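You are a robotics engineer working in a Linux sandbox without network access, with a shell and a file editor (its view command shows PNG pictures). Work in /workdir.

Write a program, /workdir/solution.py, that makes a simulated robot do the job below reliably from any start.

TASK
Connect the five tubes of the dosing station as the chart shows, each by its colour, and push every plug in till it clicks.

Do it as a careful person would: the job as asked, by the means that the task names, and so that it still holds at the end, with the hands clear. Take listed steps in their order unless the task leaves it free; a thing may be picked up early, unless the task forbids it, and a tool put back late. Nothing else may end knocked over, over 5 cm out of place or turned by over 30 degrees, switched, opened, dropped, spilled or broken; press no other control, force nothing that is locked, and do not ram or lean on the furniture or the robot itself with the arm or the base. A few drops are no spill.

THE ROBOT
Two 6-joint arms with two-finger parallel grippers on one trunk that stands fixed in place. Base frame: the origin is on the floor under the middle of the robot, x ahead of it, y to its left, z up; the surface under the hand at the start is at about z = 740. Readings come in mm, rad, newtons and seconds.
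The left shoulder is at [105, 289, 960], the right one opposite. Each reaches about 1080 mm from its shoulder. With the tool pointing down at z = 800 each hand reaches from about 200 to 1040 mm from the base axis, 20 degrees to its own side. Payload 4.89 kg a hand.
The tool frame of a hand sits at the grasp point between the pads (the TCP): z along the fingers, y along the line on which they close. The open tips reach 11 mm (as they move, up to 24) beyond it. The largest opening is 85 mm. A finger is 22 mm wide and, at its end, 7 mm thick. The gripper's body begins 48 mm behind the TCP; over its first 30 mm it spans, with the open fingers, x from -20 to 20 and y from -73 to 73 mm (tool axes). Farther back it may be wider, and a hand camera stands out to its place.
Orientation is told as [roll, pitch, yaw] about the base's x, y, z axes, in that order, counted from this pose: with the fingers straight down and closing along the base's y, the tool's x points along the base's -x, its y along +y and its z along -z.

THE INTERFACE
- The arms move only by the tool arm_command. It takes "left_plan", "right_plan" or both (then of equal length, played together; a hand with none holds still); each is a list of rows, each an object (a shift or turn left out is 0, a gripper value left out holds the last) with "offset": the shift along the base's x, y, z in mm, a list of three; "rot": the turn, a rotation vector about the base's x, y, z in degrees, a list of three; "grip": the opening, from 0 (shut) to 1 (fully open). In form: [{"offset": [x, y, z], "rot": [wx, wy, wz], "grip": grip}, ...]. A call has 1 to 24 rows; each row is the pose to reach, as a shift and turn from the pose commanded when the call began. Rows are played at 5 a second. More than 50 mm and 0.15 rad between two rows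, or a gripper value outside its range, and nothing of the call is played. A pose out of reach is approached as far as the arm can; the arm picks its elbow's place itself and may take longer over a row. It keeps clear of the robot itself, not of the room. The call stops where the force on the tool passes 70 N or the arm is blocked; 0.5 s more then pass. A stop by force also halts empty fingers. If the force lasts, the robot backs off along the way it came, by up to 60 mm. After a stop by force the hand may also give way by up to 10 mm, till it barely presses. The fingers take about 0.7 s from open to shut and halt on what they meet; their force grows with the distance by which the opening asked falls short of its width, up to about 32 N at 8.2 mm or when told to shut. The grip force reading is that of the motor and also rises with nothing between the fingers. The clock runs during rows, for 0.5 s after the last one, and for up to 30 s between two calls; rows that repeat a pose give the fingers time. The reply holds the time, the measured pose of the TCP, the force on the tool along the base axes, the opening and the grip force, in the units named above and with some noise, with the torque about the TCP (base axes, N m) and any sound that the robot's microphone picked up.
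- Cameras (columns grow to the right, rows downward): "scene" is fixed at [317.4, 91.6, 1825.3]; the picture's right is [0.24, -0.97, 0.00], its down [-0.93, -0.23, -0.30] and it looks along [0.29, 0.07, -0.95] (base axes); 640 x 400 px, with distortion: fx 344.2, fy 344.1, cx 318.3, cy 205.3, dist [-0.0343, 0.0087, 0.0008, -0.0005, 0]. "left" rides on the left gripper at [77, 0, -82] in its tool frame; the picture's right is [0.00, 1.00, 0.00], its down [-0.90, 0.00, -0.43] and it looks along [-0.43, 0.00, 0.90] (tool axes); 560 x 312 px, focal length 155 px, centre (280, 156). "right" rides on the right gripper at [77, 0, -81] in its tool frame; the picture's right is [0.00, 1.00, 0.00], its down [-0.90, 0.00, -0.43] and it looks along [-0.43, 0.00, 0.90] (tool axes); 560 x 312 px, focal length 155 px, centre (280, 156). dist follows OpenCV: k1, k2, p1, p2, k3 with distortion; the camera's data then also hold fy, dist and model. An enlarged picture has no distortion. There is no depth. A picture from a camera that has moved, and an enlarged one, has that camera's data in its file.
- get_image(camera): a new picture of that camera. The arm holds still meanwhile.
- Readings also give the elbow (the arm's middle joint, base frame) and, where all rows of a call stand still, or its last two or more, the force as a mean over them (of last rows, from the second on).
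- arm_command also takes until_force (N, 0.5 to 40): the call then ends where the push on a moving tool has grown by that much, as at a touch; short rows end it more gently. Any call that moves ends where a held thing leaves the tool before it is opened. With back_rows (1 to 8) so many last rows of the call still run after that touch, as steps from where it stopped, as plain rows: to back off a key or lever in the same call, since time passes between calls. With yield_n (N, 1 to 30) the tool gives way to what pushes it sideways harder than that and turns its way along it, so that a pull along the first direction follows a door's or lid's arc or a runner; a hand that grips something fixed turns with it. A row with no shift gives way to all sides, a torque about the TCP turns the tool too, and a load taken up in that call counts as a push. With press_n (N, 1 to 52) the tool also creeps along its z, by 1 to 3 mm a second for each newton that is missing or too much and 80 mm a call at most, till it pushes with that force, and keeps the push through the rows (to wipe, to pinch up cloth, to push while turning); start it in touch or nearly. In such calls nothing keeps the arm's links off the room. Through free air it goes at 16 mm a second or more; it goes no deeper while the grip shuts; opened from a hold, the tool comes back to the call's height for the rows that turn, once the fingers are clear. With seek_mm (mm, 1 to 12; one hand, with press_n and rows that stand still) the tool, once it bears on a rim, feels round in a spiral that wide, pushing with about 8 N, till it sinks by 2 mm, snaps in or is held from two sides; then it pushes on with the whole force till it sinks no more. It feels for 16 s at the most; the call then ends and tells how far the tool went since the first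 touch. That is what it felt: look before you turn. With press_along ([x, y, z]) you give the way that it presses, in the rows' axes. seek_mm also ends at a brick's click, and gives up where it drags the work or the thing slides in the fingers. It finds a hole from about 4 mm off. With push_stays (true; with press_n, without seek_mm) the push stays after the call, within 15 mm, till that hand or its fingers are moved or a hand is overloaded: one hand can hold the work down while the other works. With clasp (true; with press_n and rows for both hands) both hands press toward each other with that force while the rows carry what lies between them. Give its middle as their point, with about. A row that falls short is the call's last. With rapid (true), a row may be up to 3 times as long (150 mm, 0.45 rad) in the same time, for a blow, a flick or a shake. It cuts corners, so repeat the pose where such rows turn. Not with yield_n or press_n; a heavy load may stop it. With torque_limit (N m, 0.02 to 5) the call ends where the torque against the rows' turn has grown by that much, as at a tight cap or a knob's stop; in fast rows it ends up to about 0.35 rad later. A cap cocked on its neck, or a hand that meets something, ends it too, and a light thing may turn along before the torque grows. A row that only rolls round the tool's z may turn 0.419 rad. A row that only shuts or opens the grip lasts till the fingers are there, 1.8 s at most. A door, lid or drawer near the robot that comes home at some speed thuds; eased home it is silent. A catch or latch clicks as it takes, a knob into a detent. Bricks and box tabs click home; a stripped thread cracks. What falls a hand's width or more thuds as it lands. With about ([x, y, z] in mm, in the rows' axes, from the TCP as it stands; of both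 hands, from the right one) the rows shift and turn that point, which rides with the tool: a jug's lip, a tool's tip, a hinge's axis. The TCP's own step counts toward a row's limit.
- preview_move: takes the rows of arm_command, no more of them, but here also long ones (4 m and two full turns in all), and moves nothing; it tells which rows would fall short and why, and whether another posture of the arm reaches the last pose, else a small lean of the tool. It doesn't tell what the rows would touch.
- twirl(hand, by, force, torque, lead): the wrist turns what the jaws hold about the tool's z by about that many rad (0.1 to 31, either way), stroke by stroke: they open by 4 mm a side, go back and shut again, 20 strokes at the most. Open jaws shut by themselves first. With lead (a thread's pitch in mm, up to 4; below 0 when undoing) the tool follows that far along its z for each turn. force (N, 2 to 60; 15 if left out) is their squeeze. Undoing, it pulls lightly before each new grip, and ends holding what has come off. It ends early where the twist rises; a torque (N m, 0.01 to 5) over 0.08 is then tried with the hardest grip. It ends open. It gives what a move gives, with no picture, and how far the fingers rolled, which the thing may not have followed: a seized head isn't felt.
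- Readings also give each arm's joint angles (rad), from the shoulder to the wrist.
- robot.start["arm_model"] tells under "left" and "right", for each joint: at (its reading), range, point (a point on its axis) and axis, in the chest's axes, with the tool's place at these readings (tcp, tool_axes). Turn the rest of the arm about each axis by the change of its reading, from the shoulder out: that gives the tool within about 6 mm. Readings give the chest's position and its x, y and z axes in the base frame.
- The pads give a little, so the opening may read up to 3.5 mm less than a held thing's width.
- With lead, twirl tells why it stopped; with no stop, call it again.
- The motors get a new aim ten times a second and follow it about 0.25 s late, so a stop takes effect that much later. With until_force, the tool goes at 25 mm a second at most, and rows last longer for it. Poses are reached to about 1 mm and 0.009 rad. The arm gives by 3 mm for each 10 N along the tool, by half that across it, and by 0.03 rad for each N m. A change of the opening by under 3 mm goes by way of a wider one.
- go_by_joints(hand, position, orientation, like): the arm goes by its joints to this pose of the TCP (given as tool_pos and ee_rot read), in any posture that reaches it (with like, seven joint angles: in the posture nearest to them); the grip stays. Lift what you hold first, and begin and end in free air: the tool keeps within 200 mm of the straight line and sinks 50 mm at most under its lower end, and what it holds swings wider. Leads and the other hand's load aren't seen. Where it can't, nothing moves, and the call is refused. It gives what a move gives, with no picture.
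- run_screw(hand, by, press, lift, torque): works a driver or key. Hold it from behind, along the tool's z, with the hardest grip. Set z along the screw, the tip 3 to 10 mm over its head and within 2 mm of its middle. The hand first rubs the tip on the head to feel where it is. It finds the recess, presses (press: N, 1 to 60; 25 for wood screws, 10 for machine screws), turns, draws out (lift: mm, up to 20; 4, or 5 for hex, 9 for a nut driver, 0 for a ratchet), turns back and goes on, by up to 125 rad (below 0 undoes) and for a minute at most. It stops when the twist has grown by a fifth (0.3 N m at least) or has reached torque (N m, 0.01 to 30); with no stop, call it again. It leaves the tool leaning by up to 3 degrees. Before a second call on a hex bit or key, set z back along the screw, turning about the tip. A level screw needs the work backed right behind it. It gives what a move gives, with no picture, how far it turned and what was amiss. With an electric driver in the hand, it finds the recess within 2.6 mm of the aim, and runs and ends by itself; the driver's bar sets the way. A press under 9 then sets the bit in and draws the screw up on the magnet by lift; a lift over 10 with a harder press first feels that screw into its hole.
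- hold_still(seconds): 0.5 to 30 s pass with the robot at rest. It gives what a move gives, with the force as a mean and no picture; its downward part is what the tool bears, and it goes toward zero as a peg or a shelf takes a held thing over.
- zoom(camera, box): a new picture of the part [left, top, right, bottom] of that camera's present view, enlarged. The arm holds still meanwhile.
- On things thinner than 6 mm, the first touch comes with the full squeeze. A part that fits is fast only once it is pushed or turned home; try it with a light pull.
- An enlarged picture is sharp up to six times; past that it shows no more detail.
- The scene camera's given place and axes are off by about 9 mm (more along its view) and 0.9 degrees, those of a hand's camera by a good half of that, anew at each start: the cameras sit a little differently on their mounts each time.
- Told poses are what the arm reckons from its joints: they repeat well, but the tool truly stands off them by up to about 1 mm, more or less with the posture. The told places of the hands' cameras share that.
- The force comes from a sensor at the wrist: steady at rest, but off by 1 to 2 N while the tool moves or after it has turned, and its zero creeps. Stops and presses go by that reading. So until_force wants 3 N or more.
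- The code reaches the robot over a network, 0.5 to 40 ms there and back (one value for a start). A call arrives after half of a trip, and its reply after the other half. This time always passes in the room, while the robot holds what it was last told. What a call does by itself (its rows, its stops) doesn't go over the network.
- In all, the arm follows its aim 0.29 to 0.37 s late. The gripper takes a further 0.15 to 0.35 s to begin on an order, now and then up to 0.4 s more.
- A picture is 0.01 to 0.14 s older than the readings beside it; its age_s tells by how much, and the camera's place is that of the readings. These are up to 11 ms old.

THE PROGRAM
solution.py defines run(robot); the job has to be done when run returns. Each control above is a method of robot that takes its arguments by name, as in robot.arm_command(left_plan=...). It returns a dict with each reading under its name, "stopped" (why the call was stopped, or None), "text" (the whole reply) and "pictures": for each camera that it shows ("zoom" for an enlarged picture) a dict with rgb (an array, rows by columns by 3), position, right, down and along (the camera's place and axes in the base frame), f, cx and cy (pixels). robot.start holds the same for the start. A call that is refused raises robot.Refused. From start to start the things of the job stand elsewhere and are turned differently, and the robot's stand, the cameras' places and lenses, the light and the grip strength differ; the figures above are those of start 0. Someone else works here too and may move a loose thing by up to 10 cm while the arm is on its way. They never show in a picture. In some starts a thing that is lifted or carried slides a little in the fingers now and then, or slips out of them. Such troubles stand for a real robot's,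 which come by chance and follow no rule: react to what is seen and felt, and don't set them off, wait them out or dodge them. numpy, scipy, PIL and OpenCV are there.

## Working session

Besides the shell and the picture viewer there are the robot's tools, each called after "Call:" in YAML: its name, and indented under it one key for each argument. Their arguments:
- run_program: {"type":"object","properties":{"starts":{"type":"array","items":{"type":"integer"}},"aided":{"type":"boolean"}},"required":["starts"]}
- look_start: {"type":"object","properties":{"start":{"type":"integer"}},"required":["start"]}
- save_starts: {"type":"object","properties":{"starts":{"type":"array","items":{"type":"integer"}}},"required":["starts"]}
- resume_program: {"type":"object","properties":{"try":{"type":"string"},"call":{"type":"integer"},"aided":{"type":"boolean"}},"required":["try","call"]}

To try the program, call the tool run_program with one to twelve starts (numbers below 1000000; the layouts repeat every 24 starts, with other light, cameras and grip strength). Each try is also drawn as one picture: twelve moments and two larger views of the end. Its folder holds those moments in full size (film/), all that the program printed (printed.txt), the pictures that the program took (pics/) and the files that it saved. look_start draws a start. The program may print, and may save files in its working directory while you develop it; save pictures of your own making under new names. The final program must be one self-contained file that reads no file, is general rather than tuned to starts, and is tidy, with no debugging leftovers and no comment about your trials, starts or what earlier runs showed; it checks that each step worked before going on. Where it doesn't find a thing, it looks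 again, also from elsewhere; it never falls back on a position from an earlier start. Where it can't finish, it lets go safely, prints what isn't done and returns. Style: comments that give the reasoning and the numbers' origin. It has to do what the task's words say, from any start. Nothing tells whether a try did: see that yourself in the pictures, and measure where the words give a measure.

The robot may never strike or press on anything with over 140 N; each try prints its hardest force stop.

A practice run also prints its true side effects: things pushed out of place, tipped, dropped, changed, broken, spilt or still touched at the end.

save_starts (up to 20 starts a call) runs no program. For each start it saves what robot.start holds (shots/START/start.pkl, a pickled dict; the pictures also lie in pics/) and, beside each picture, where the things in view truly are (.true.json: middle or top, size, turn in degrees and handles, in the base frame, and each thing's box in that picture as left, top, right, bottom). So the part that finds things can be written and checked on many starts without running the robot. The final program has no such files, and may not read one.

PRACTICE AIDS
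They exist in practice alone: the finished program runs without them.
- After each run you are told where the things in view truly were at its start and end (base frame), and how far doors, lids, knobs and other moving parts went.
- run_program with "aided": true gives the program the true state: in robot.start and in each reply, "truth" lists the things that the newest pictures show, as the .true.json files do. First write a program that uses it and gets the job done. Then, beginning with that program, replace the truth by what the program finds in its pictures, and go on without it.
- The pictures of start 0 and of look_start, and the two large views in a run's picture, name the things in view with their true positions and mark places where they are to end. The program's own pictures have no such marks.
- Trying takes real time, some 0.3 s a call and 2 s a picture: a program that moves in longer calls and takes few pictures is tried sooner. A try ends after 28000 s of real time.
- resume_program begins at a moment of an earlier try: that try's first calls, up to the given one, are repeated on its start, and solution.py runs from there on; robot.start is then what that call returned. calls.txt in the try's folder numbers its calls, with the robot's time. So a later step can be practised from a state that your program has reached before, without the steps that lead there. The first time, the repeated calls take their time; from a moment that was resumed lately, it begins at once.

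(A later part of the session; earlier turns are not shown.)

```bash
cd /workdir && sed -n 1280,1685p solution.py
```

```text
def is_empty(hand, socket, station):
    """Whether the hole of a socket is to be seen."""
    hole, yaw = station.hole(socket), station.unit_of(socket).yaw
    return any(find_holes(view, hole, yaw, 8, 5) for view in itertools.islice(views_of(hand, hole, station), 2))


def calibrate(hand, station):
    """Finds the error of the camera's mount from the feed unit's holes, seen from six sides."""
    feed = station.units['FEED']
    scan_unit(hand, feed, station)
    offsets, sightings = np.array(list(feed.sockets.values())), []
    for eye, *angles in (((-230, 0, 110), 0, 35, 0), ((-190, -50, 130), 45, 25, 0), ((-190, 0, 170), 0, 5, 0),
                         ((-190, 50, 130), -45, 25, 0), ((-170, 0, 110), 0, 30, 25), ((-170, 0, 110), 0, 30, -25),
                         ((-200, -30, 120), 25, 25, 15), ((-200, 30, 120), -25, 25, -15)):
        if len(sightings) < 6:
            hand.travel(pose_with(CAMERA_PLACE, feed.place + eye, *angles), station)
            view = hand.look(feed.place, 3)
            holes = find_sockets(view, feed, offsets)
            if holes is not None:
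                sightings.append((view, view.project(holes)))

    def misses(x):
        # The unknowns: the mount's turn and shift, the feed unit's place and turn.
        holes = x[6:9] + np.outer(offsets, heading(x[9] + 90))
        terms = []
        for view, pixels in sightings:
            view.correct(x[:6])
            terms.append(((view.project(holes) - pixels) * np.linalg.norm(x[6:9] - view.place) / view.f).ravel())
        # A sighting is good to 0.4 mm; the mount is off by about 0.01 rad and 4 mm, as given.
        return np.concatenate([np.concatenate(terms) / 0.4, x[:3] / 0.01, x[3:6] / 4, [(x[8] - SOCKET_Z) / 0.7]])

    if len(sightings) >= 4:
        fit = least_squares(misses, [0] * 6 + [*feed.place, feed.yaw], x_scale='jac', loss='soft_l1', f_scale=2)
        if np.median(np.abs(fit.fun)) < 1:
            hand.fix = fit.x[:6]
            feed.place, feed.yaw = np.array([*fit.x[6:8], SOCKET_Z]), fit.x[9]
            return
    raise Trouble(f'the {hand.name} camera could not be calibrated')


NUDGE_Z = PLUG_Z    # finger tips at this height pass 2 mm over a lying tube, but meet a plug where it is widest


@dataclass
class Pinch:
    """A light hold on a tube or its plug, and the way to take it."""
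    cost: float
    hand: Hand
    pose: np.ndarray
    opening: float
    shut_to: float
    index: int = 0          # where on the tube's path it is
    skew: float = 0.0       # how far the fingers are turned against the tube
    way: list = None


def finger_room(poses, opening, spheres):
    """How far spheres stay from the fingers, and from the space between them, on the way down."""
    x, y, z = np.einsum('nkj,nji->ink', spheres[None, :, :3] - poses[:, None, :3], tool_axes(poses))
    radii = spheres[:, 3]
    # From 6 mm above their tips on the fingers thicken. A tube in the air gives way to them.
    half = opening / 2 + FINGER_THICK + 0.5 * lack(z - radii / 2, FINGER_TIP - 6) - 8 * (spheres[:, 2] > PLUG_Z + 17)
    return np.min(np.hypot(lack(FINGER_HALF, np.abs(x)), lack(half, np.abs(y))) - radii, 1, initial=50)


def gaps_from_lines(start, ends, points):
    """How near in plan any of the points comes to each straight line from the start to an end."""
    ways, points = (ends - start)[:, None, :2], (points - start)[None, :, :2]
    shares = np.clip(np.sum(ways * points, 2) / (norm(ways) ** 2 + 1e-9), 0, 1)
    return np.min(norm(points - shares[..., None] * ways), 1, initial=np.inf)


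def only_if(condition, cost):
    return np.where(condition, cost, np.inf)


def all_pairings(*values):
    """One array for each of the lists, which together hold every way to pick one value from each."""
    return [column.ravel() for column in np.meshgrid(*values, indexing='ij')]


class Planner:
    """Chooses the next step from a survey.

    Costs are reckoned as mm of way, and inf means that it can't be done. Their weights only rank
    the choices: room for the hand first, then an upright hand, then a short way.
    """

    def __init__(self, survey, station, hands, active):
        self.survey, self.station, self.hands, self.active = survey, station, hands, active

    def tasks(self):
        """Each plug that may go next: its cost, its tube with that plug first, and its socket."""
        station = self.station
        for colour in COLOURS:
            tubes = [tube for tube in self.survey.tubes if tube.colour == colour]
            # A half-done tube comes before a new one, while nothing has been laid over it.
            for link in station.links(colour, 1):
                for tube in tubes:
                    if tube.plugs[0].socket in link:
                        yield -400, tube.reversed(), link[1 - link.index(tube.plugs[0].socket)]
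            # The left tube takes the left pair of sockets and its left plug the left one: nothing crosses.
            loose = sorted((tube for tube in tubes if not tube.plugs[0].socket), key=lambda t: -t.path[:, 1].mean())
            for tube, link in zip(loose, station.links(colour, 0)):
                from_left = tube if tube.path[0, 1] > tube.path[-1, 1] else tube.reversed()
                for turned, socket in zip((from_left, from_left.reversed()), link):
                    yield self.opening_cost(turned, link, socket), turned, socket

    def opening_cost(self, tube, link, socket):
        """The cost of beginning a link. The finished loop will hang over 190 mm of table before its sockets."""
        face, holes = self.station.face, [self.station.hole(name) for name in link]
        buried = sum(plug.middle[0] > face - 210 and holes[1][1] - 30 < plug.middle[1] < holes[0][1] + 30
                     for other in self.survey.tubes if set(other.plugs) != set(tube.plugs)
                     for plug in other.plugs if plug and not plug.socket)
        # A tube that is pulled trails behind; one that is pushed bulges and shoves its far plug.
        pushed = lack(norm(self.station.hole(socket) - tube.path[-1]), 0.9 * TUBE_LENGTH)
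        # One that hangs over the table's edge may slide off at a touch; a seated plug secures it.
        hangs = not self.station.on_table(tube.spheres(), 4 if all(tube.plugs) else 45).all()
        # Where a half-done tube has to wait, the one that lies against its plug is in its way.
        blocks = any(gaps_between(tube.path, other.path[-3:]).min() < 25 for other in self.survey.tubes
                     if other.plugs[0].socket)
        return ((face - tube.path[:, 0].mean()) + 60 * tube.cover + 30 * buried + 1.2 * pushed
                - 500 * hangs - 200 * blocks)

    def hands_for(self, socket):
        """The hands that reach a socket, each with the cost of using it."""
        hole, yaw = self.station.hole(socket), self.station.unit_of(socket).yaw
        for hand in self.hands:
            # The pads are 19 mm before the face when the plug is home, and 70 mm at the first look.
            poses = [hand.unwound(grip_pose(hole - way * heading(yaw), yaw, 15, SEATING_ROLLS, PLUG_OPENING))
                     for way in (19, 70)]
            if np.min([hand.clearance(pose, PLUG_OPENING, self.station) for pose in poses], 0).max() > 0:
                yield hand, 10 * (hand is not self.active) + 0.1 * lack(hand.side * hole[1], 0)

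    def room(self, hand, poses, opening):
        """The hand's room from the station while it comes down to each of the poses."""
        return np.min([hand.clearance(backed(poses, by), opening, self.station) for by in (0, 55, 110)], 0)

    def grip(self, tube, socket, tried_at):
        """The cost of the best way to grip a tube's first plug, and its hand and pose or None."""
        plug, best = tube.plugs[0], (np.inf, None)
        if plug is None or sum(norm(plug.middle - place) < 15 for place in tried_at) > 1:
            return best
        # A latched plug can't be taken back, so it must be sure that this one is the anchor's partner.
        if not tube.is_sure:
            return best
        # Leaning back by 10 degrees or more keeps the gripper's body off the units later.
        tilts, rolls = all_pairings((10, 17, 24), (0, -5, 5))
        for hand, cost in self.hands_for(socket):
            poses = hand.unwound(grip_pose(plug.at(GRIP_AT), plug.yaw, tilts, rolls, PLUG_OPENING))
            room = self.room(hand, poses, PLUG_OPENING)
            free = finger_room(poses, PLUG_OPENING, self.survey.obstacles(tube))
            costs = only_if((room > 3) & (free > 0),
                            cost + tilts - 10 + 6 * np.abs(rolls) + 3 * lack(room, 10) + 10 * lack(free, 4))
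            if costs.min() < best[0]:
                best = costs.min(), (hand, poses[np.argmin(costs)])
        return best

    def pinches(self, tube, tried_at):
        """The best Pinch of each hand at each point of the tube; the nearer to its first plug the better."""
        # Within 110 mm of a socket the tube is too high for the pads.
        indices = np.arange(3, len(tube.path) - (22 if tube.anchor else 4), 2)
        if not len(indices):
            return []
        index, flip, tilt, roll = all_pairings(indices, (0, 180), (0, -8, 8), (0, -5, 5))
        points = tube.path[index] * [1, 1, 0] + (TABLE_Z + TUBE_R) * UP
        course = angle_of(tube.path[index - 2] - tube.path[index + 2])
        basic = (0.6 * TRACE_STEP * index + 2 * np.abs(tilt) + 8 * np.abs(roll)
                 + 60 * sum(norm((points - place)[:, :2]) < 25 for place in tried_at))
        obstacles, found = self.survey.obstacles(tube), {}
        # Fingers that come down askew need less room toward the station, and turn the tube as they shut.
        for hand, skew, spare in itertools.product(self.hands, (0, -20, 20, -40, 40), (0, 12)):
            opening = TUBE_OPENING + spare + 2 * FINGER_HALF * abs(np.tan(np.radians(skew)))
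            poses = hand.unwound(grip_pose(points, course + flip + skew, tilt, roll, opening))
            room, free = self.room(hand, poses, opening), finger_room(poses, opening, obstacles)
            costs = only_if((room > 3) & (free > 0) & self.station.on_table(points, 8),
                            basic + 0.6 * abs(skew) - spare + 3 * lack(room, 10) + 8 * lack(free, 5)
                            + 10 * (hand is not self.active))
            for k in np.flatnonzero(np.isfinite(costs)):
                if (index[k], hand) not in found or costs[k] < found[index[k], hand].cost:
                    # 3 mm short of the tube's width, the fingers squeeze with about a third of their force.
                    found[index[k], hand] = Pinch(costs[k], hand, poses[k], opening, 2 * TUBE_R - 3, index[k], skew)
        return sorted(found.values(), key=lambda pinch: pinch.cost)

    def shift(self, tube, socket, tried_at):
        """The best Pinch with a way that takes a tube's first plug to a free place, or None."""
        shifts = [self.with_way(pinch, tube, socket) for pinch in self.pinches(tube, tried_at)[:8]]
        if tube.plugs[0] and tube.is_sure:
            shifts += [self.nudge(hand, tube, socket, tried_at) for hand in self.hands]
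        return min(filter(None, shifts), key=lambda pinch: pinch.cost, default=None)

    def prospects(self, tube, socket, middles, yaws):
        """How much room from the station and from other tubes there would be to grip the plug at these places."""
        grips = grip_pose(middles + GRIP_AT * heading(yaws), yaws, 15, 0, PLUG_OPENING)
        rooms = [self.room(hand, hand.unwound(grips), PLUG_OPENING) for hand, _ in self.hands_for(socket)]
        free = finger_room(grips, PLUG_OPENING, self.survey.obstacles(tube))
        return np.max([np.full(len(grips), -100.0), *rooms], 0), free

    def nudge(self, hand, tube, socket, tried_at):
        """The best Pinch that slides a plug sideways, away from a tube that lies beside or beneath it."""
        plug, obstacles = tube.plugs[0], self.survey.obstacles(tube)
        along, aside, flip = all_pairings(range(-28, 29, 4), (-32, -24, -16, 16, 24, 32), (0, 180))
        points, moves = plug.middle + np.outer(along, plug.axis), np.outer(aside, heading(plug.yaw + 90))
        # The tube bends over its last 100 mm or so.
        turn = np.degrees(aside / 100)
        poses, goals = (hand.unwound(pose_with([0, 0, FINGER_TIP], at * [1, 1, 0] + NUDGE_Z * UP, plug.yaw + yaw, 0))
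                        for at, yaw in ((points, flip), (points + moves, flip + turn)))
        # Clear of the body, the fingers take the boot or the nozzle, which are 7 mm thinner or more.
        openings = PLUG_OPENING - 7 * (np.abs(along) > BODY_HALF + FINGER_HALF)
        high = obstacles[obstacles[:, 2] + obstacles[:, 3] > NUDGE_Z]
        over = np.minimum(finger_room(poses, openings[:, None], high), finger_room(goals, openings[:, None], high))
        # A tube that touches the plug's leading side would be shoved along.
        ahead = plug.middle + 1.5 * BODY_R * unit(moves)
        shoves = np.min(norm(ahead[:, None] - obstacles[:, :3]), 1, initial=np.inf) < BODY_R
        room, free = self.prospects(tube, socket, plug.middle + moves, plug.yaw + turn)
        room = np.min([room, self.room(hand, poses, PLUG_OPENING), self.room(hand, goals, RELEASE_OPENING)], 0)
        costs = only_if((room > 3) & (free > 0) & (over > 0) & (np.abs(goals - poses)[:, 3] < 90)
                        & self.station.on_table(plug.middle + moves, 20),
                        0.3 * np.abs(aside) + 2 * np.abs(along) + 5 * lack(room, 25) + 5 * lack(free, 10)
                        + 8 * lack(over, 4) + 80 * shoves + 10 * (hand is not self.active)
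                        + 60 * sum(norm((points - place)[:, :2]) < 25 for place in tried_at))
        k = np.argmin(costs)
        # The fingers leave it 1 mm of play, so it stays on the table.
        pinch = Pinch(costs[k], hand, poses[k], openings[k], openings[k] - 5.5, way=[goals[k], goals[k]])
        return pinch if pinch.cost < np.inf else None

    def with_way(self, pinch, tube, socket):
        """Tries shifts of up to 180 mm for the one after which the plug is best gripped.

        The tube is stiff enough that a short tail before the pinch keeps its shape in the air.
        """
        station, obstacles, path, hand = self.station, self.survey.obstacles(tube), tube.path, pinch.hand
        point, beyond = path[pinch.index], len(path) - 1 - pinch.index
        tail = BOOT_END + (TRACE_STEP * pinch.index if tube.plugs[0] else TUBE_LENGTH - TRACE_STEP * beyond)
        course = angle_of(path[pinch.index - 2] - path[pinch.index + 2])
        plug = tube.plugs[0] or Plug(tube.colour, point + tail * heading(course), course)
        # The tube swings about a point 50 mm from its far end, and bends by a third more as it does.
        pivot = path[min(max(len(path) - 11, pinch.index + 4), len(path) - 1)]
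        *moves, extra = all_pairings(range(-180, 181, 15), range(-180, 181, 15), [0], (0, -30, 30))
        reach, ends = norm(point - pivot), point + np.transpose(moves)
        turn = 1.3 * wrap(angle_of(ends - pivot) - angle_of(point - pivot)) + extra
        # A tail of over 80 mm may sag till its plug drags, which then points back to where it lay.
        swung, most = angle_of(plug.middle - point) + turn, 0.6 * max(tail - 80, 0)
        lag = np.clip(wrap(angle_of(plug.middle - ends) - swung), -most, most)
        middles, farthest = ((ends + norm((plug.middle - point)[:2]) * heading(angle)) * [1, 1, 0] + PLUG_Z * UP
                             for angle in (swung + lag, swung))
        yaws = plug.yaw + turn + lag
        # Two tubes that can't be told apart must be parted widely.
        least = 25 if tube.is_sure else 80
        keep = (station.on_table(middles, 35) & station.on_table(ends, 15) & (norm(middles - plug.middle) > least)
                & station.on_table(farthest, -50 if tube.anchor else 10) & (station.distance(farthest) > 15)
                & (np.abs(turn) < 120))
        longest = np.inf
        if tube.anchor:
            # A seated tube keeps 25 mm of slack. Bent further than to a radius of 100 mm, it springs back.
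            longest = max(reach, TRACE_STEP * (beyond - 10) - 25)
            bend = wrap(course - tube.anchor.yaw - 180)
            keep &= ((norm(ends - pivot) <= longest)
                     & (np.abs(bend + turn) <= max(abs(bend), np.degrees(TRACE_STEP * beyond / 100))))
        # Carried across a tube that hangs from a socket, this one would be hooked round it.
        hanging = self.survey.hanging(tube)
        keep[keep] = gaps_from_lines(point, ends[keep], hanging) > 2 * TUBE_R
        if not keep.any():
            return None
        ends, turn, extra, middles, yaws = (values[keep] for values in (ends, turn, extra, middles, yaws))
        room, free = self.prospects(tube, socket, middles, yaws)
        goals = grip_pose(ends, pinch.pose[3] - pinch.skew + turn, *pinch.pose[4:], RELEASE_OPENING)
        goals[:, 2] = pinch.pose[2] + 4
        # The longer the tail, the less sure is where its plug comes to lie, so the more room it wants.
        costs = only_if((room > 3) & (free > 0) & (self.room(hand, goals, RELEASE_OPENING) > 5),
                        0.3 * norm(ends - point) + 0.3 * np.abs(turn) + 0.5 * np.abs(extra)
                        + 4 * lack(room, 15 + 0.2 * tail) + 5 * lack(free, 10 + 0.1 * tail)
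                        + 3 * lack(finger_room(goals, TUBE_OPENING, obstacles), 3)
                        + 2 * lack(middles[:, 0] - station.front, 60) + lack(norm(ends - pivot), reach - 20)
                        + 0.1 * norm(middles - station.hole(socket)))
        goal = goals[np.argmin(costs)]
        way = [shifted(pose, min(10 + 0.6 * tail, 65 if tube.anchor else 100) * UP) for pose in (pinch.pose, goal)]
        # What is lifted far must come nearer to the socket.
        tips = [pose[:3] - (FINGER_TIP - TUBE_R) * UP - pivot for pose in way]
        way = [shifted(pose, -unit(tip) * max(norm(tip) - longest - 10, 0)) for pose, tip in zip(way, tips)] + [goal]
        is_free = hand.clearance(in_steps([pinch.pose, *way], 15, 8), 8, station).min() > 0
        return replace(pinch, cost=pinch.cost + costs.min(), way=way) if is_free and costs.min() < np.inf else None


MOST_STEPS = 50     # ten plugs, and several tries for each
# Where a survey shows no step to take, the next one is made from a place a little aside.
SURVEY_PLACES = ((0, 0, 0), (-35, 60, 0), (35, -60, 0), (0, 0, 40))


class Job:
    """The two hands take turns: one works while the other rests out of its way."""

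    def __init__(self, robot):
        self.left, self.right = self.hands = Hand(robot, 'left'), Hand(robot, 'right')
        self.active = self.left
        self.station = None
        self.places = list(SURVEY_PLACES)   # those not yet used since the last step
        # What was tried before costs more, so that a step that fails is followed by another one.
        self.tries = Counter()      # by socket
        self.gripped_at, self.pinched_at = [], []

    def rest_pose(self, hand):
        """High up at its own side, clear of the wall and of the other arm's work."""
        return np.array([400, 380, 1120, 0, 0, 0.] if hand is self.left else [420, -480, 1100, 0, 0, 0.])

    def use(self, hand):
        if hand is not self.active:
            self.active.travel(self.rest_pose(self.active), self.station)
            self.active = hand
        return hand

    def use_nearer(self, point):
        return self.use(self.left if point[1] > -30 else self.right)

    def set_up(self):
        """Finds the station, calibrates both cameras and finds each unit's sockets."""
        if self.right.follow([shifted(self.right.pose, 60 * UP), self.rest_pose(self.right)], FULL_OPENING):
            raise Trouble('the right hand was stopped on its way')
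        self.station = station = locate_station(self.left)
        for hand, names in ((self.right, ('GUM pump', 'GUM can')), (self.left, ('WATER can', 'DEV pump', 'DEV can'))):
            self.use(hand).grip(FULL_OPENING)
            calibrate(hand, station)
            for name in names:
                scan_unit(hand, station.units[name], station)
                station.locate_table()

    def find_lost_units(self):
        for part in self.station.units.values():
            if part.is_lost and len(self.station.free_sockets(part)):
                part.is_lost, part.is_rechecked = False, True
                scan_unit(self.use_nearer(part.place), part, self.station)

    def survey(self, aside):
        """Four enlarged pictures from 450 mm up cover the table at about 1 mm a pixel."""
        station = self.station
        eye = np.add([station.face - 220, (station.left + station.right) / 2, TABLE_Z + 450], aside)
        pose = pose_with(CAMERA_PLACE, eye, 0, 0)
        hand = self.use(max((self.active, *self.hands), key=lambda hand: hand.reaches(pose)))
        hand.travel(pose, station)
        width, height = CAMERA_SIZE / 3
        views = [hand.zoom([x, y, x + width, y + height]) for y in (5, 100) for x in (285 - width, 275)]
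        return Survey(views, station)

    def plugs_hold(self, survey):
        """Looks closely at each socket whose tube wasn't seen; one that is empty has to be done again."""
        station = self.station
        empty = {socket for socket in survey.doubtful()
                 if is_empty(self.use_nearer(station.hole(socket)), socket, station)}
        station.seated -= empty
        return not empty

    def step(self, survey):
        """Seats the plug that costs least, or first takes it to a place where it can be gripped."""
        planner = Planner(survey, self.station, self.hands, self.active)
        options = []
        for cost, tube, socket in planner.tasks():
            grip_cost, grip = planner.grip(tube, socket, self.gripped_at)
            # A plug that has to be shifted first costs about as much as two tubes lying on it.
            options.append((cost + 100 * self.tries[socket] + min(grip_cost, 120), tube, socket, grip))
        for _, tube, socket, grip in sorted(options, key=lambda option: option[0]):
            pinch = None if grip else planner.shift(tube, socket, self.pinched_at)
            if grip or pinch:
                self.places = list(SURVEY_PLACES)
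                self.tries[socket] += 1
            if grip:
                hand, pose = grip
                self.gripped_at.append(tube.plugs[0].middle)
                seat_plug(self.use(hand), tube, pose, socket, survey.obstacles(tube), self.station)
                return
            if pinch:
                self.pinched_at.append(pinch.pose[:3])
                shift_tube(self.use(pinch.hand), pinch, self.station)
                return

    def work(self):
        """Surveys and takes a step till a survey shows all done, or none from any place shows a step."""
        for _ in range(MOST_STEPS):
            if not self.places:
                return
            try:
                self.find_lost_units()
                survey = self.survey(self.places.pop(0))
                if self.plugs_hold(survey):
                    if not self.undone():
                        return
                    self.step(survey)
            except Trouble as trouble:
                print(f'Looking again, since {trouble}.')

    def undone(self):
        seated = self.station.seated if self.station else set()
        return [f'the {COLOUR_NAMES[colour]} tube from {left} to {right}' for colour, left, right in CHART
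                if not seated.issuperset((left, right))]


def run(robot):
    job = Job(robot)
    try:
        job.set_up()
        job.work()
        job.active.travel(job.rest_pose(job.active), job.station)
    except Trouble as trouble:
        print(f'Stopped, since {trouble}.')
    print('Not connected: ' + '; '.join(job.undone()) + '.' if job.undone() else 'All five tubes are connected.')
```

View /workdir/runs/019_start198/film.png

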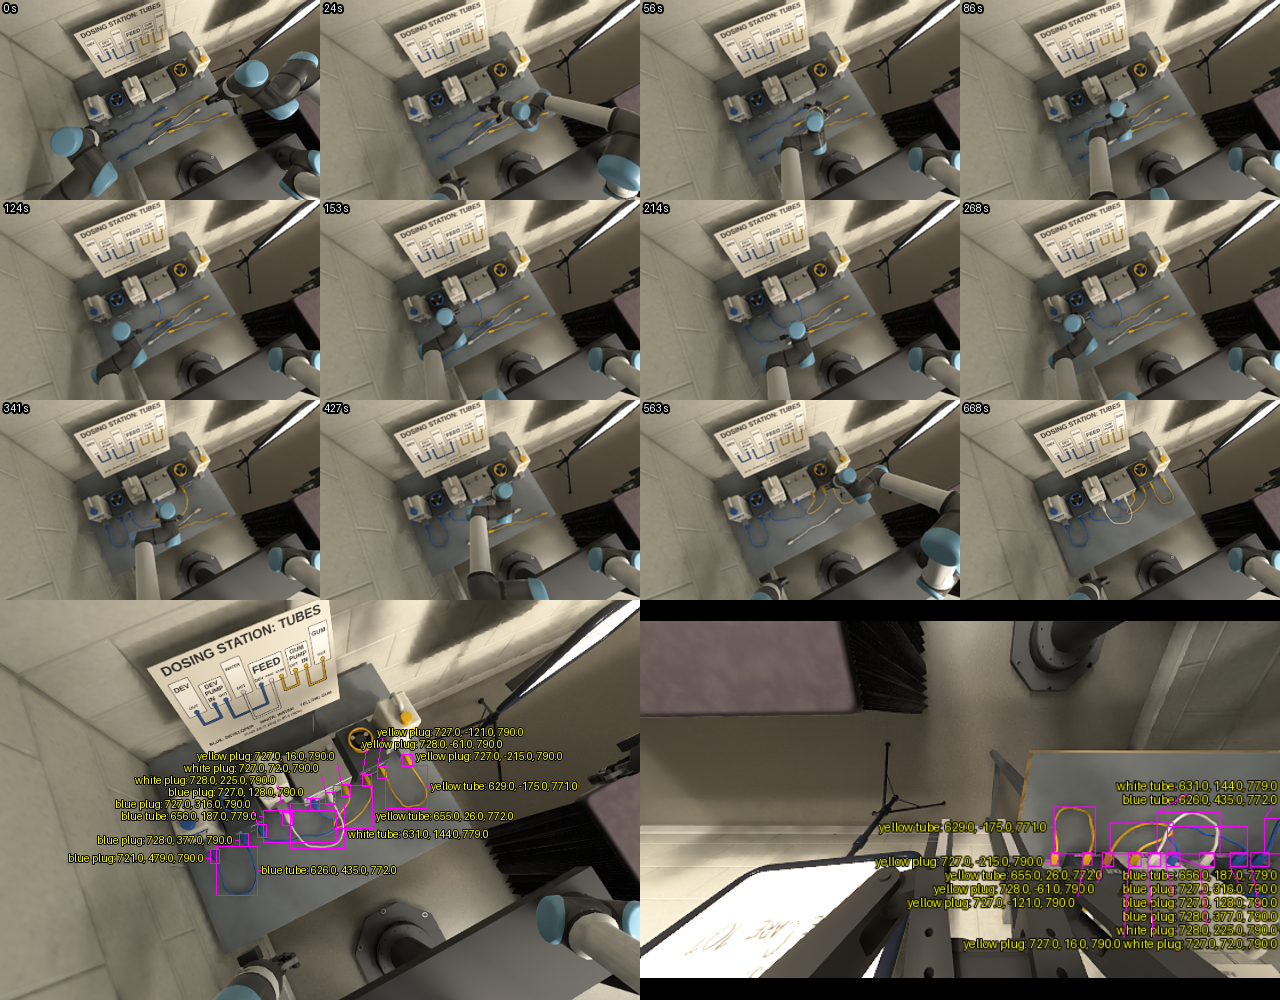

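Call:
run_program:
  starts: [204,205,206,207,208,209,210,211,212,213,214,215]

```text
start 204: the program ran to its end; ended at 633 s after 335 calls; force stops 0; side effects: none; picture: runs/020_start204/film.png
truly, at the start (base frame, mm): blue tube middle [701.0, 287.0, 745.0]; blue plug middle [697.0, 475.0, 748.0], turned -1.0 degrees; blue plug middle [722.0, 101.0, 748.0], turned 11.0 degrees; blue tube middle [522.0, 247.0, 745.0]; blue plug middle [545.0, 433.0, 748.0], turned -7.0 degrees; blue plug middle [502.0, 61.0, 748.0], turned -7.0 degrees; white tube middle [500.0, 150.0, 745.0]; white plug middle [511.0, 337.0, 748.0], turned -4.0 degrees; white plug middle [488.0, -37.0, 748.0], turned -4.0 degrees; yellow tube middle [685.0, 81.0, 745.0]; yellow plug middle [674.0, 268.0, 748.0], turned 4.0 degrees; yellow plug middle [702.0, -106.0, 748.0], turned 4.0 degrees; yellow tube middle [558.0, -5.0, 745.0]; yellow plug middle [607.0, 176.0, 748.0], turned -15.0 degrees; yellow plug middle [509.0, -186.0, 748.0], turned -15.0 degrees; gum pump middle [819.0, -87.0, 796.0], turned -90.0 degrees
truly, at the end (base frame, mm): blue tube middle [624.0, 421.0, 771.0]; blue plug middle [714.0, 479.0, 790.0], turned -92.0 degrees; blue plug middle [728.0, 380.0, 790.0], turned 90.0 degrees; blue tube middle [636.0, 229.0, 779.0]; blue plug middle [726.0, 320.0, 790.0], turned -91.0 degrees; blue plug middle [727.0, 128.0, 790.0], turned 90.0 degrees; white tube middle [624.0, 142.0, 771.0]; white plug middle [708.0, 227.0, 790.0], turned -90.0 degrees; white plug middle [726.0, 72.0, 790.0], turned 90.0 degrees; yellow tube middle [627.0, -25.0, 776.0]; yellow plug middle [727.0, 16.0, 790.0], turned 90.0 degrees; yellow plug middle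 [727.0, -58.0, 790.0], turned -89.0 degrees; yellow tube middle [629.0, -174.0, 772.0]; yellow plug middle [727.0, -118.0, 790.0], turned -89.0 degrees; yellow plug middle [727.0, -215.0, 790.0], turned 90.0 degrees
All five tubes are connected.

start 205: the program ran to its end; ended at 663 s after 341 calls; force stops 0; side effects: none; picture: runs/020_start205/film.png
truly, at the start (base frame, mm): blue tube middle [580.0, 323.0, 747.0]; blue plug middle [578.0, 510.0, 748.0], turned -2.0 degrees; blue plug middle [598.0, 136.0, 748.0], turned 9.0 degrees; blue tube middle [569.0, 148.0, 744.0]; blue plug middle [600.0, 333.0, 748.0], turned -9.0 degrees; blue plug middle [535.0, -36.0, 748.0], turned -12.0 degrees; white tube middle [393.0, 124.0, 745.0]; white plug middle [408.0, 311.0, 748.0], turned -5.0 degrees; white plug middle [378.0, -63.0, 748.0], turned -5.0 degrees; yellow tube middle [507.0, -76.0, 745.0]; yellow plug middle [546.0, 104.0, 748.0], turned -23.0 degrees; yellow plug middle [505.0, -262.0, 748.0], turned 0.0 degrees; yellow tube middle [456.0, 16.0, 745.0]; yellow plug middle [515.0, 194.0, 748.0], turned -24.0 degrees; yellow plug middle [400.0, -163.0, 748.0], turned -18.0 degrees; gum can middle [719.0, -215.0, 851.0], turned -90.0 degrees
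truly, at the end (base frame, mm): blue tube middle [526.0, 416.0, 770.0]; blue plug middle [619.0, 470.0, 790.0], turned -90.0 degrees; blue plug middle [628.0, 380.0, 790.0], turned 90.0 degrees; blue tube middle [537.0, 228.0, 773.0]; blue plug middle [627.0, 320.0, 790.0], turned -90.0 degrees; blue plug middle [627.0, 128.0, 790.0], turned 90.0 degrees; white tube middle [532.0, 144.0, 775.0]; white plug middle [627.0, 225.0, 790.0], turned -90.0 degrees; white plug middle [627.0, 72.0, 790.0], turned 90.0 degrees; yellow tube middle [529.0, -161.0, 772.0]; yellow plug middle [627.0, -121.0, 790.0], turned -90.0 degrees; yellow plug middle [627.0, -215.0, 790.0], turned 90.0 degrees; yellow tube middle [529.0, -30.0, 771.0]; yellow plug middle [627.0, 16.0, 790.0], turned -90.0 degrees; yellow plug middle [627.0, -61.0, 790.0], turned 90.0 degrees; developer can middle [711.0, 471.0, 851.0], turned -90.0 degrees
All five tubes are connected.

start 206: the program ran to its end; ended at 586 s after 308 calls; force stops 0; side effects: none; picture: runs/020_start206/film.png
truly, at the start (base frame, mm): blue tube middle [593.0, 182.0, 746.0]; blue plug middle [624.0, 367.0, 749.0], turned -10.0 degrees; blue plug middle [562.0, -3.0, 748.0], turned -9.0 degrees; blue tube middle [621.0, 244.0, 745.0]; blue plug middle [572.0, 425.0, 748.0], turned 15.0 degrees; blue plug middle [645.0, 60.0, 748.0], turned -1.0 degrees; white tube middle [463.0, -1.0, 745.0]; white plug middle [459.0, 186.0, 748.0], turned 1.0 degrees; white plug middle [466.0, -189.0, 748.0], turned 1.0 degrees; yellow tube middle [676.0, 96.0, 745.0]; yellow plug middle [695.0, 282.0, 748.0], turned -6.0 degrees; yellow plug middle [655.0, -90.0, 748.0], turned -7.0 degrees; yellow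 tube middle [532.0, 43.0, 745.0]; yellow plug middle [543.0, 230.0, 748.0], turned -4.0 degrees; yellow plug middle [519.0, -144.0, 748.0], turned -4.0 degrees; gum can middle [804.0, -214.0, 851.0], turned -90.0 degrees
truly, at the end (base frame, mm): blue tube middle [635.0, 222.0, 776.0]; blue plug middle [727.0, 320.0, 790.0], turned -90.0 degrees; blue plug middle [726.0, 128.0, 790.0], turned 90.0 degrees; blue tube middle [611.0, 419.0, 770.0]; blue plug middle [691.0, 470.0, 790.0], turned -85.0 degrees; blue plug middle [727.0, 380.0, 790.0], turned 90.0 degrees; white tube middle [632.0, 147.0, 774.0]; white plug middle [725.0, 229.0, 790.0], turned -92.0 degrees; white plug middle [727.0, 72.0, 790.0], turned 90.0 degrees; yellow tube middle [628.0, -15.0, 771.0]; yellow plug middle [726.0, 16.0, 790.0], turned -90.0 degrees; yellow plug middle [727.0, -61.0, 790.0], turned 90.0 degrees; yellow tube middle [622.0, -171.0, 771.0]; yellow plug middle [727.0, -121.0, 790.0], turned -90.0 degrees; yellow plug middle [712.0, -214.0, 790.0], turned 90.0 degrees
All five tubes are connected.

start 207: the program ran to its end; ended at 648 s after 346 calls; force stops 0; side effects: none; picture: runs/020_start207/film.png
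truly, at the start (base frame, mm): blue tube middle [723.0, 358.0, 745.0]; blue plug middle [705.0, 545.0, 748.0], turned 5.0 degrees; blue plug middle [740.0, 172.0, 748.0], turned 5.0 degrees; blue tube middle [677.0, 220.0, 746.0]; blue plug middle [673.0, 408.0, 748.0], turned 6.0 degrees; blue plug middle [650.0, 36.0, 748.0], turned -15.0 degrees; white tube middle [558.0, 124.0, 746.0]; white plug middle [555.0, 311.0, 748.0], turned -1.0 degrees; white plug middle [594.0, -57.0, 749.0], turned 24.0 degrees; yellow tube middle [692.0, 98.0, 745.0]; yellow plug middle [652.0, 281.0, 748.0], turned 13.0 degrees; yellow plug middle [734.0, -85.0, 748.0], turned 12.0 degrees; yellow tube middle [562.0, 19.0, 745.0]; yellow plug middle [592.0, 204.0, 748.0], turned -10.0 degrees; yellow plug middle [530.0, -165.0, 748.0], turned -8.0 degrees; water can middle [868.0, 273.0, 851.0], turned -89.0 degrees
truly, at the end (base frame, mm): blue tube middle [675.0, 460.0, 770.0]; blue plug middle [766.0, 519.0, 790.0], turned -84.0 degrees; blue plug middle [777.0, 430.0, 790.0], turned 90.0 degrees; blue tube middle [705.0, 239.0, 780.0]; blue plug middle [777.0, 369.0, 790.0], turned -88.0 degrees; blue plug middle [777.0, 178.0, 790.0], turned 91.0 degrees; white tube middle [680.0, 191.0, 780.0]; white plug middle [776.0, 271.0, 790.0], turned -89.0 degrees; white plug middle [776.0, 122.0, 790.0], turned 90.0 degrees; yellow tube middle [704.0, 77.0, 773.0]; yellow plug middle [777.0, 66.0, 790.0], turned -91.0 degrees; yellow plug middle [776.0, -11.0, 790.0], turned 90.0 degrees; yellow tube middle [674.0, -124.0, 772.0]; yellow plug middle [778.0, -71.0, 790.0], turned -90.0 degrees; yellow plug middle [767.0, -171.0, 790.0], turned 88.0 degrees
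Looking again, since the tube caught on something or slipped out.
All five tubes are connected.

start 208: the program ran to its end; ended at 677 s after 353 calls; force stops 0; side effects: none; picture: runs/020_start208/film.png
truly, at the start (base frame, mm): blue tube middle [674.0, 347.0, 745.0]; blue plug middle [696.0, 534.0, 748.0], turned -7.0 degrees; blue plug middle [650.0, 161.0, 748.0], turned -7.0 degrees; blue tube middle [580.0, 246.0, 745.0]; blue plug middle [588.0, 433.0, 748.0], turned -2.0 degrees; blue plug middle [575.0, 58.0, 748.0], turned -2.0 degrees; white tube middle [550.0, 118.0, 745.0]; white plug middle [512.0, 301.0, 748.0], turned 12.0 degrees; white plug middle [582.0, -66.0, 748.0], turned 11.0 degrees; yellow tube middle [660.0, 83.0, 745.0]; yellow plug middle [617.0, 266.0, 748.0], turned 13.0 degrees; yellow plug middle [704.0, -99.0, 748.0], turned 13.0 degrees; yellow tube middle [504.0, 23.0, 745.0]; yellow plug middle [448.0, 202.0, 748.0], turned 19.0 degrees; yellow plug middle [542.0, -160.0, 748.0], turned 8.0 degrees; gum pump middle [819.0, -91.0, 796.0], turned -90.0 degrees
truly, at the end (base frame, mm): blue tube middle [667.0, 365.0, 790.0]; blue plug middle [719.0, 481.0, 790.0], turned -80.0 degrees; blue plug middle [727.0, 379.0, 790.0], turned 91.0 degrees; blue tube middle [661.0, 258.0, 788.0]; blue plug middle [728.0, 320.0, 790.0], turned -90.0 degrees; blue plug middle [727.0, 129.0, 790.0], turned 88.0 degrees; white tube middle [660.0, 197.0, 794.0]; white plug middle [709.0, 224.0, 790.0], turned -91.0 degrees; white plug middle [727.0, 73.0, 790.0], turned 88.0 degrees; yellow tube middle [629.0, -15.0, 771.0]; yellow plug middle [727.0, 16.0, 790.0], turned -90.0 degrees; yellow plug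 middle [727.0, -61.0, 790.0], turned 90.0 degrees; yellow tube middle [618.0, -171.0, 772.0]; yellow plug middle [727.0, -121.0, 790.0], turned -90.0 degrees; yellow plug middle [705.0, -216.0, 790.0], turned 92.0 degrees
All five tubes are connected.

start 209: the program ran to its end; ended at 648 s after 336 calls; force stops 0; side effects: none; picture: runs/020_start209/film.png
truly, at the start (base frame, mm): blue tube middle [639.0, 234.0, 745.0]; blue plug middle [662.0, 420.0, 748.0], turned -7.0 degrees; blue plug middle [615.0, 48.0, 748.0], turned -7.0 degrees; blue tube middle [501.0, 358.0, 745.0]; blue plug middle [508.0, 545.0, 748.0], turned 1.0 degrees; blue plug middle [456.0, 180.0, 748.0], turned -26.0 degrees; white tube middle [544.0, 272.0, 745.0]; white plug middle [577.0, 457.0, 748.0], turned -11.0 degrees; white plug middle [508.0, 88.0, 748.0], turned -14.0 degrees; yellow tube middle [582.0, 130.0, 745.0]; yellow plug middle [628.0, 312.0, 748.0], turned -14.0 degrees; yellow plug middle [539.0, -52.0, 748.0], turned -14.0 degrees; yellow tube middle [437.0, 89.0, 745.0]; yellow plug middle [412.0, 275.0, 748.0], turned 7.0 degrees; yellow plug middle [460.0, -96.0, 748.0], turned 7.0 degrees; developer can middle [762.0, 536.0, 851.0], turned -86.0 degrees
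truly, at the end (base frame, mm): blue tube middle [588.0, 269.0, 773.0]; blue plug middle [677.0, 370.0, 790.0], turned -89.0 degrees; blue plug middle [677.0, 173.0, 790.0], turned 91.0 degrees; blue tube middle [574.0, 482.0, 772.0]; blue plug middle [669.0, 530.0, 790.0], turned -86.0 degrees; blue plug middle [677.0, 430.0, 790.0], turned 90.0 degrees; white tube middle [585.0, 182.0, 777.0]; white plug middle [678.0, 275.0, 790.0], turned -90.0 degrees; white plug middle [677.0, 117.0, 790.0], turned 91.0 degrees; yellow tube middle [588.0, 55.0, 772.0]; yellow plug middle [678.0, 61.0, 790.0], turned -90.0 degrees; yellow plug middle [677.0, -11.0, 790.0], turned 90.0 degrees; yellow tube middle [579.0, -125.0, 772.0]; yellow plug middle [677.0, -71.0, 790.0], turned -90.0 degrees; yellow plug middle [677.0, -165.0, 790.0], turned 90.0 degrees
All five tubes are connected.

start 210: the program ran to its end; ended at 637 s after 351 calls; force stops 0; side effects: none; picture: runs/020_start210/film.png
truly, at the start (base frame, mm): blue tube middle [653.0, 438.0, 745.0]; blue plug middle [657.0, 625.0, 748.0], turned -2.0 degrees; blue plug middle [647.0, 250.0, 748.0], turned -5.0 degrees; blue tube middle [492.0, 330.0, 745.0]; blue plug middle [472.0, 517.0, 748.0], turned 8.0 degrees; blue plug middle [510.0, 144.0, 751.0], turned 7.0 degrees; white tube middle [533.0, 234.0, 744.0]; white plug middle [548.0, 421.0, 748.0], turned -5.0 degrees; white plug middle [516.0, 47.0, 748.0], turned -5.0 degrees; yellow tube middle [583.0, 147.0, 745.0]; yellow plug middle [569.0, 333.0, 748.0], turned 14.0 degrees; yellow plug middle [555.0, -37.0, 748.0], turned -13.0 degrees; yellow tube middle [488.0, 42.0, 745.0]; yellow plug middle [461.0, 227.0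, 748.0], turned 8.0 degrees; yellow plug middle [514.0, -144.0, 748.0], turned 8.0 degrees; gum can middle [769.0, -115.0, 851.0], turned -90.0 degrees
truly, at the end (base frame, mm): blue tube middle [579.0, 522.0, 771.0]; blue plug middle [677.0, 575.0, 790.0], turned -91.0 degrees; blue plug middle [677.0, 480.0, 790.0], turned 90.0 degrees; blue tube middle [582.0, 328.0, 769.0]; blue plug middle [678.0, 420.0, 790.0], turned -90.0 degrees; blue plug middle [663.0, 227.0, 790.0], turned 92.0 degrees; white tube middle [577.0, 244.0, 772.0]; white plug middle [677.0, 325.0, 790.0], turned -90.0 degrees; white plug middle [665.0, 171.0, 790.0], turned 92.0 degrees; yellow tube middle [574.0, 79.0, 770.0]; yellow plug middle [667.0, 115.0, 790.0], turned -89.0 degrees; yellow plug middle [677.0, 39.0, 790.0], turned 90.0 degrees; yellow tube middle [579.0, -76.0, 771.0]; yellow plug middle [676.0, -21.0, 790.0], turned -89.0 degrees; yellow plug middle [677.0, -115.0, 790.0], turned 90.0 degrees
All five tubes are connected.

start 211: the program ran to its end; ended at 679 s after 353 calls; force stops 0; side effects: none; picture: runs/020_start211/film.png
truly, at the start (base frame, mm): blue tube middle [661.0, 199.0, 745.0]; blue plug middle [676.0, 386.0, 748.0], turned -5.0 degrees; blue plug middle [644.0, 12.0, 748.0], turned -5.0 degrees; blue tube middle [548.0, 261.0, 744.0]; blue plug middle [550.0, 448.0, 748.0], turned 0.0 degrees; blue plug middle [538.0, 74.0, 748.0], turned -6.0 degrees; white tube middle [507.0, 124.0, 745.0]; white plug middle [529.0, 307.0, 748.0], turned 1.0 degrees; white plug middle [428.0, -42.0, 748.0], turned -37.0 degrees; yellow tube middle [637.0, -59.0, 745.0]; yellow plug middle [621.0, 128.0, 748.0], turned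 6.0 degrees; yellow plug middle [657.0, -245.0, 748.0], turned 6.0 degrees; yellow tube middle [563.0, 15.0, 746.0]; yellow plug middle [543.0, 201.0, 750.0], turned 8.0 degrees; yellow plug middle [571.0, -172.0, 748.0], turned -1.0 degrees; gum can middle [819.0, -215.0, 851.0], turned -90.0 degrees
truly, at the end (base frame, mm): blue tube middle [630.0, 219.0, 775.0]; blue plug middle [712.0, 323.0, 790.0], turned -90.0 degrees; blue plug middle [727.0, 128.0, 790.0], turned 90.0 degrees; blue tube middle [616.0, 439.0, 772.0]; blue plug middle [716.0, 480.0, 790.0], turned -89.0 degrees; blue plug middle [712.0, 383.0, 790.0], turned 90.0 degrees; white tube middle [633.0, 144.0, 772.0]; white plug middle [728.0, 225.0, 790.0], turned -90.0 degrees; white plug middle [728.0, 72.0, 790.0], turned 90.0 degrees; yellow tube middle [629.0, -160.0, 771.0]; yellow plug middle [727.0, -121.0, 790.0], turned -90.0 degrees; yellow plug middle [727.0, -215.0, 790.0], turned 90.0 degrees; yellow tube middle [628.0, -20.0, 776.0]; yellow plug middle [728.0, 16.0, 790.0], turned 90.0 degrees; yellow plug middle [728.0, -61.0, 790.0], turned -90.0 degrees
All five tubes are connected.

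start 212: the program ran to its end; ended at 573 s after 307 calls; force stops 0; side effects: none; picture: runs/020_start212/film.png
truly, at the start (base frame, mm): blue tube middle [641.0, 192.0, 745.0]; blue plug middle [638.0, 380.0, 748.0], turned 1.0 degrees; blue plug middle [643.0, 5.0, 748.0], turned 1.0 degrees; blue tube middle [571.0, 156.0, 745.0]; blue plug middle [577.0, 343.0, 748.0], turned -2.0 degrees; blue plug middle [567.0, -32.0, 748.0], turned -2.0 degrees; white tube middle [487.0, 183.0, 745.0]; white plug middle [494.0, 371.0, 748.0], turned -2.0 degrees; white plug middle [478.0, -4.0, 748.0], turned -2.0 degrees; yellow tube middle [686.0, -72.0, 745.0]; yellow plug middle [706.0, 115.0, 748.0], turned -6.0 degrees; yellow plug middle [669.0, -258.0, 748.0], turned -6.0 degrees; yellow tube middle [507.0, 71.0, 745.0]; yellow plug middle [536.0, 256.0, 748.0], turned -9.0 degrees; yellow plug middle [477.0, -114.0, 748.0], turned -9.0 degrees; developer can middle [777.0, 480.0, 851.0], turned -86.0 degrees
truly, at the end (base frame, mm): blue tube middle [612.0, 406.0, 770.0]; blue plug middle [685.0, 473.0, 790.0], turned -85.0 degrees; blue plug middle [727.0, 380.0, 790.0], turned 90.0 degrees; blue tube middle [638.0, 228.0, 772.0]; blue plug middle [728.0, 320.0, 790.0], turned -90.0 degrees; blue plug middle [727.0, 128.0, 790.0], turned 90.0 degrees; white tube middle [632.0, 144.0, 774.0]; white plug middle [728.0, 225.0, 790.0], turned -90.0 degrees; white plug middle [727.0, 72.0, 790.0], turned 90.0 degrees; yellow tube middle [629.0, -161.0, 771.0]; yellow plug middle [727.0, -121.0, 790.0], turned -90.0 degrees; yellow plug middle [727.0, -215.0, 790.0], turned 90.0 degrees; yellow tube middle [629.0, -30.0, 770.0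]; yellow plug middle [727.0, 16.0, 790.0], turned -90.0 degrees; yellow plug middle [727.0, -61.0, 790.0], turned 90.0 degrees
All five tubes are connected.

start 213: the program ran to its end; ended at 580 s after 312 calls; force stops 0; side effects: none; picture: runs/020_start213/film.png
truly, at the start (base frame, mm): blue tube middle [656.0, 232.0, 745.0]; blue plug middle [648.0, 419.0, 748.0], turned 3.0 degrees; blue plug middle [660.0, 45.0, 748.0], turned 2.0 degrees; blue tube middle [585.0, 318.0, 745.0]; blue plug middle [583.0, 506.0, 748.0], turned 2.0 degrees; blue plug middle [593.0, 131.0, 748.0], turned 2.0 degrees; white tube middle [427.0, 185.0, 745.0]; white plug middle [437.0, 372.0, 748.0], turned -3.0 degrees; white plug middle [416.0, -2.0, 748.0], turned -3.0 degrees; yellow tube middle [618.0, 106.0, 745.0]; yellow plug middle [596.0, 292.0, 748.0], turned 17.0 degrees; yellow plug middle [607.0, -80.0, 748.0], turned -6.0 degrees; yellow tube middle [458.0, -8.0, 745.0]; yellow plug middle [458.0, 179.0, 748.0], turned 0.0 degrees; yellow plug middle [456.0, -196.0, 748.0], turned 0.0 degrees; developer can middle [766.0, 525.0, 851.0], turned -87.0 degrees
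truly, at the end (base frame, mm): blue tube middle [588.0, 270.0, 773.0]; blue plug middle [678.0, 370.0, 790.0], turned -90.0 degrees; blue plug middle [677.0, 178.0, 790.0], turned 90.0 degrees; blue tube middle [577.0, 480.0, 772.0]; blue plug middle [674.0, 520.0, 790.0], turned -87.0 degrees; blue plug middle [677.0, 430.0, 790.0], turned 90.0 degrees; white tube middle [582.0, 194.0, 775.0]; white plug middle [678.0, 275.0, 790.0], turned -90.0 degrees; white plug middle [677.0, 122.0, 790.0], turned 90.0 degrees; yellow tube middle [579.0, 36.0, 771.0]; yellow plug middle [678.0, 66.0, 790.0], turned -90.0 degrees; yellow plug middle [677.0, -11.0, 790.0], turned 90.0 degrees; yellow tube middle [580.0, -125.0, 770.0]; yellow plug middle [677.0, -71.0, 790.0], turned -90.0 degrees; yellow plug middle [677.0, -165.0, 790.0], turned 90.0 degrees
All five tubes are connected.

start 214: the program ran to its end; ended at 590 s after 320 calls; force stops 0; side effects: none; picture: runs/020_start214/film.png
truly, at the start (base frame, mm): blue tube middle [611.0, 284.0, 745.0]; blue plug middle [628.0, 471.0, 748.0], turned -6.0 degrees; blue plug middle [591.0, 97.0, 748.0], turned -6.0 degrees; blue tube middle [512.0, 339.0, 745.0]; blue plug middle [506.0, 526.0, 748.0], turned 2.0 degrees; blue plug middle [520.0, 152.0, 748.0], turned 2.0 degrees; white tube middle [536.0, 173.0, 745.0]; white plug middle [541.0, 360.0, 748.0], turned -2.0 degrees; white plug middle [530.0, -15.0, 748.0], turned -2.0 degrees; yellow tube middle [565.0, 42.0, 745.0]; yellow plug middle [559.0, 230.0, 748.0], turned 2.0 degrees; yellow plug middle [573.0, -145.0, 748.0], turned 2.0 degrees; yellow tube middle [501.0, 59.0, 745.0]; yellow plug middle [497.0, 247.0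, 748.0], turned 1.0 degrees; yellow plug middle [504.0, -128.0, 748.0], turned 1.0 degrees; developer can middle [761.0, 548.0, 851.0], turned -78.0 degrees
truly, at the end (base frame, mm): blue tube middle [587.0, 270.0, 773.0]; blue plug middle [678.0, 370.0, 790.0], turned -90.0 degrees; blue plug middle [677.0, 178.0, 790.0], turned 90.0 degrees; blue tube middle [575.0, 477.0, 771.0]; blue plug middle [671.0, 528.0, 790.0], turned -78.0 degrees; blue plug middle [678.0, 430.0, 790.0], turned 90.0 degrees; white tube middle [573.0, 187.0, 772.0]; white plug middle [658.0, 271.0, 790.0], turned -89.0 degrees; white plug middle [678.0, 122.0, 790.0], turned 90.0 degrees; yellow tube middle [567.0, -99.0, 774.0]; yellow plug middle [678.0, -71.0, 790.0], turned -90.0 degrees; yellow plug middle [649.0, -163.0, 790.0], turned 87.0 degrees; yellow tube middle [579.0, 20.0, 771.0]; yellow plug middle [677.0, 66.0, 790.0], turned -90.0 degrees; yellow plug middle [677.0, -11.0, 790.0], turned 90.0 degrees
All five tubes are connected.

start 215: the program ran to its end; ended at 593 s after 321 calls; force stops 0; side effects: none; picture: runs/020_start215/film.png
truly, at the start (base frame, mm): blue tube middle [641.0, 322.0, 745.0]; blue plug middle [615.0, 507.0, 748.0], turned 8.0 degrees; blue plug middle [665.0, 136.0, 748.0], turned 8.0 degrees; blue tube middle [568.0, 170.0, 745.0]; blue plug middle [547.0, 356.0, 748.0], turned 15.0 degrees; blue plug middle [559.0, -17.0, 748.0], turned -7.0 degrees; white tube middle [468.0, 37.0, 745.0]; white plug middle [460.0, 224.0, 748.0], turned 2.0 degrees; white plug middle [474.0, -150.0, 748.0], turned 2.0 degrees; yellow tube middle [598.0, -9.0, 745.0]; yellow plug middle [614.0, 177.0, 748.0],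 turned -5.0 degrees; yellow plug middle [584.0, -196.0, 748.0], turned -5.0 degrees; yellow tube middle [582.0, 124.0, 749.0]; yellow plug middle [490.0, 277.0, 748.0], turned 45.0 degrees; yellow plug middle [584.0, -56.0, 748.0], turned -18.0 degrees; developer can middle [820.0, 475.0, 851.0], turned -90.0 degrees
truly, at the end (base frame, mm): blue tube middle [630.0, 420.0, 770.0]; blue plug middle [728.0, 475.0, 790.0], turned -90.0 degrees; blue plug middle [728.0, 380.0, 790.0], turned 90.0 degrees; blue tube middle [630.0, 231.0, 771.0]; blue plug middle [728.0, 320.0, 790.0], turned -90.0 degrees; blue plug middle [712.0, 129.0, 790.0], turned 90.0 degrees; white tube middle [624.0, 147.0, 774.0]; white plug middle [728.0, 225.0, 790.0], turned -90.0 degrees; white plug middle [712.0, 73.0, 790.0], turned 90.0 degrees; yellow tube middle [623.0, -160.0, 771.0]; yellow plug middle [726.0, -121.0, 790.0], turned -90.0 degrees; yellow plug middle [715.0, -222.0, 790.0], turned 87.0 degrees; yellow tube middle [622.0, -34.0, 770.0]; yellow plug middle [711.0, 17.0, 790.0], turned -90.0 degrees; yellow plug middle [727.0, -61.0, 790.0], turned 90.0 degrees
All five tubes are connected.
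```

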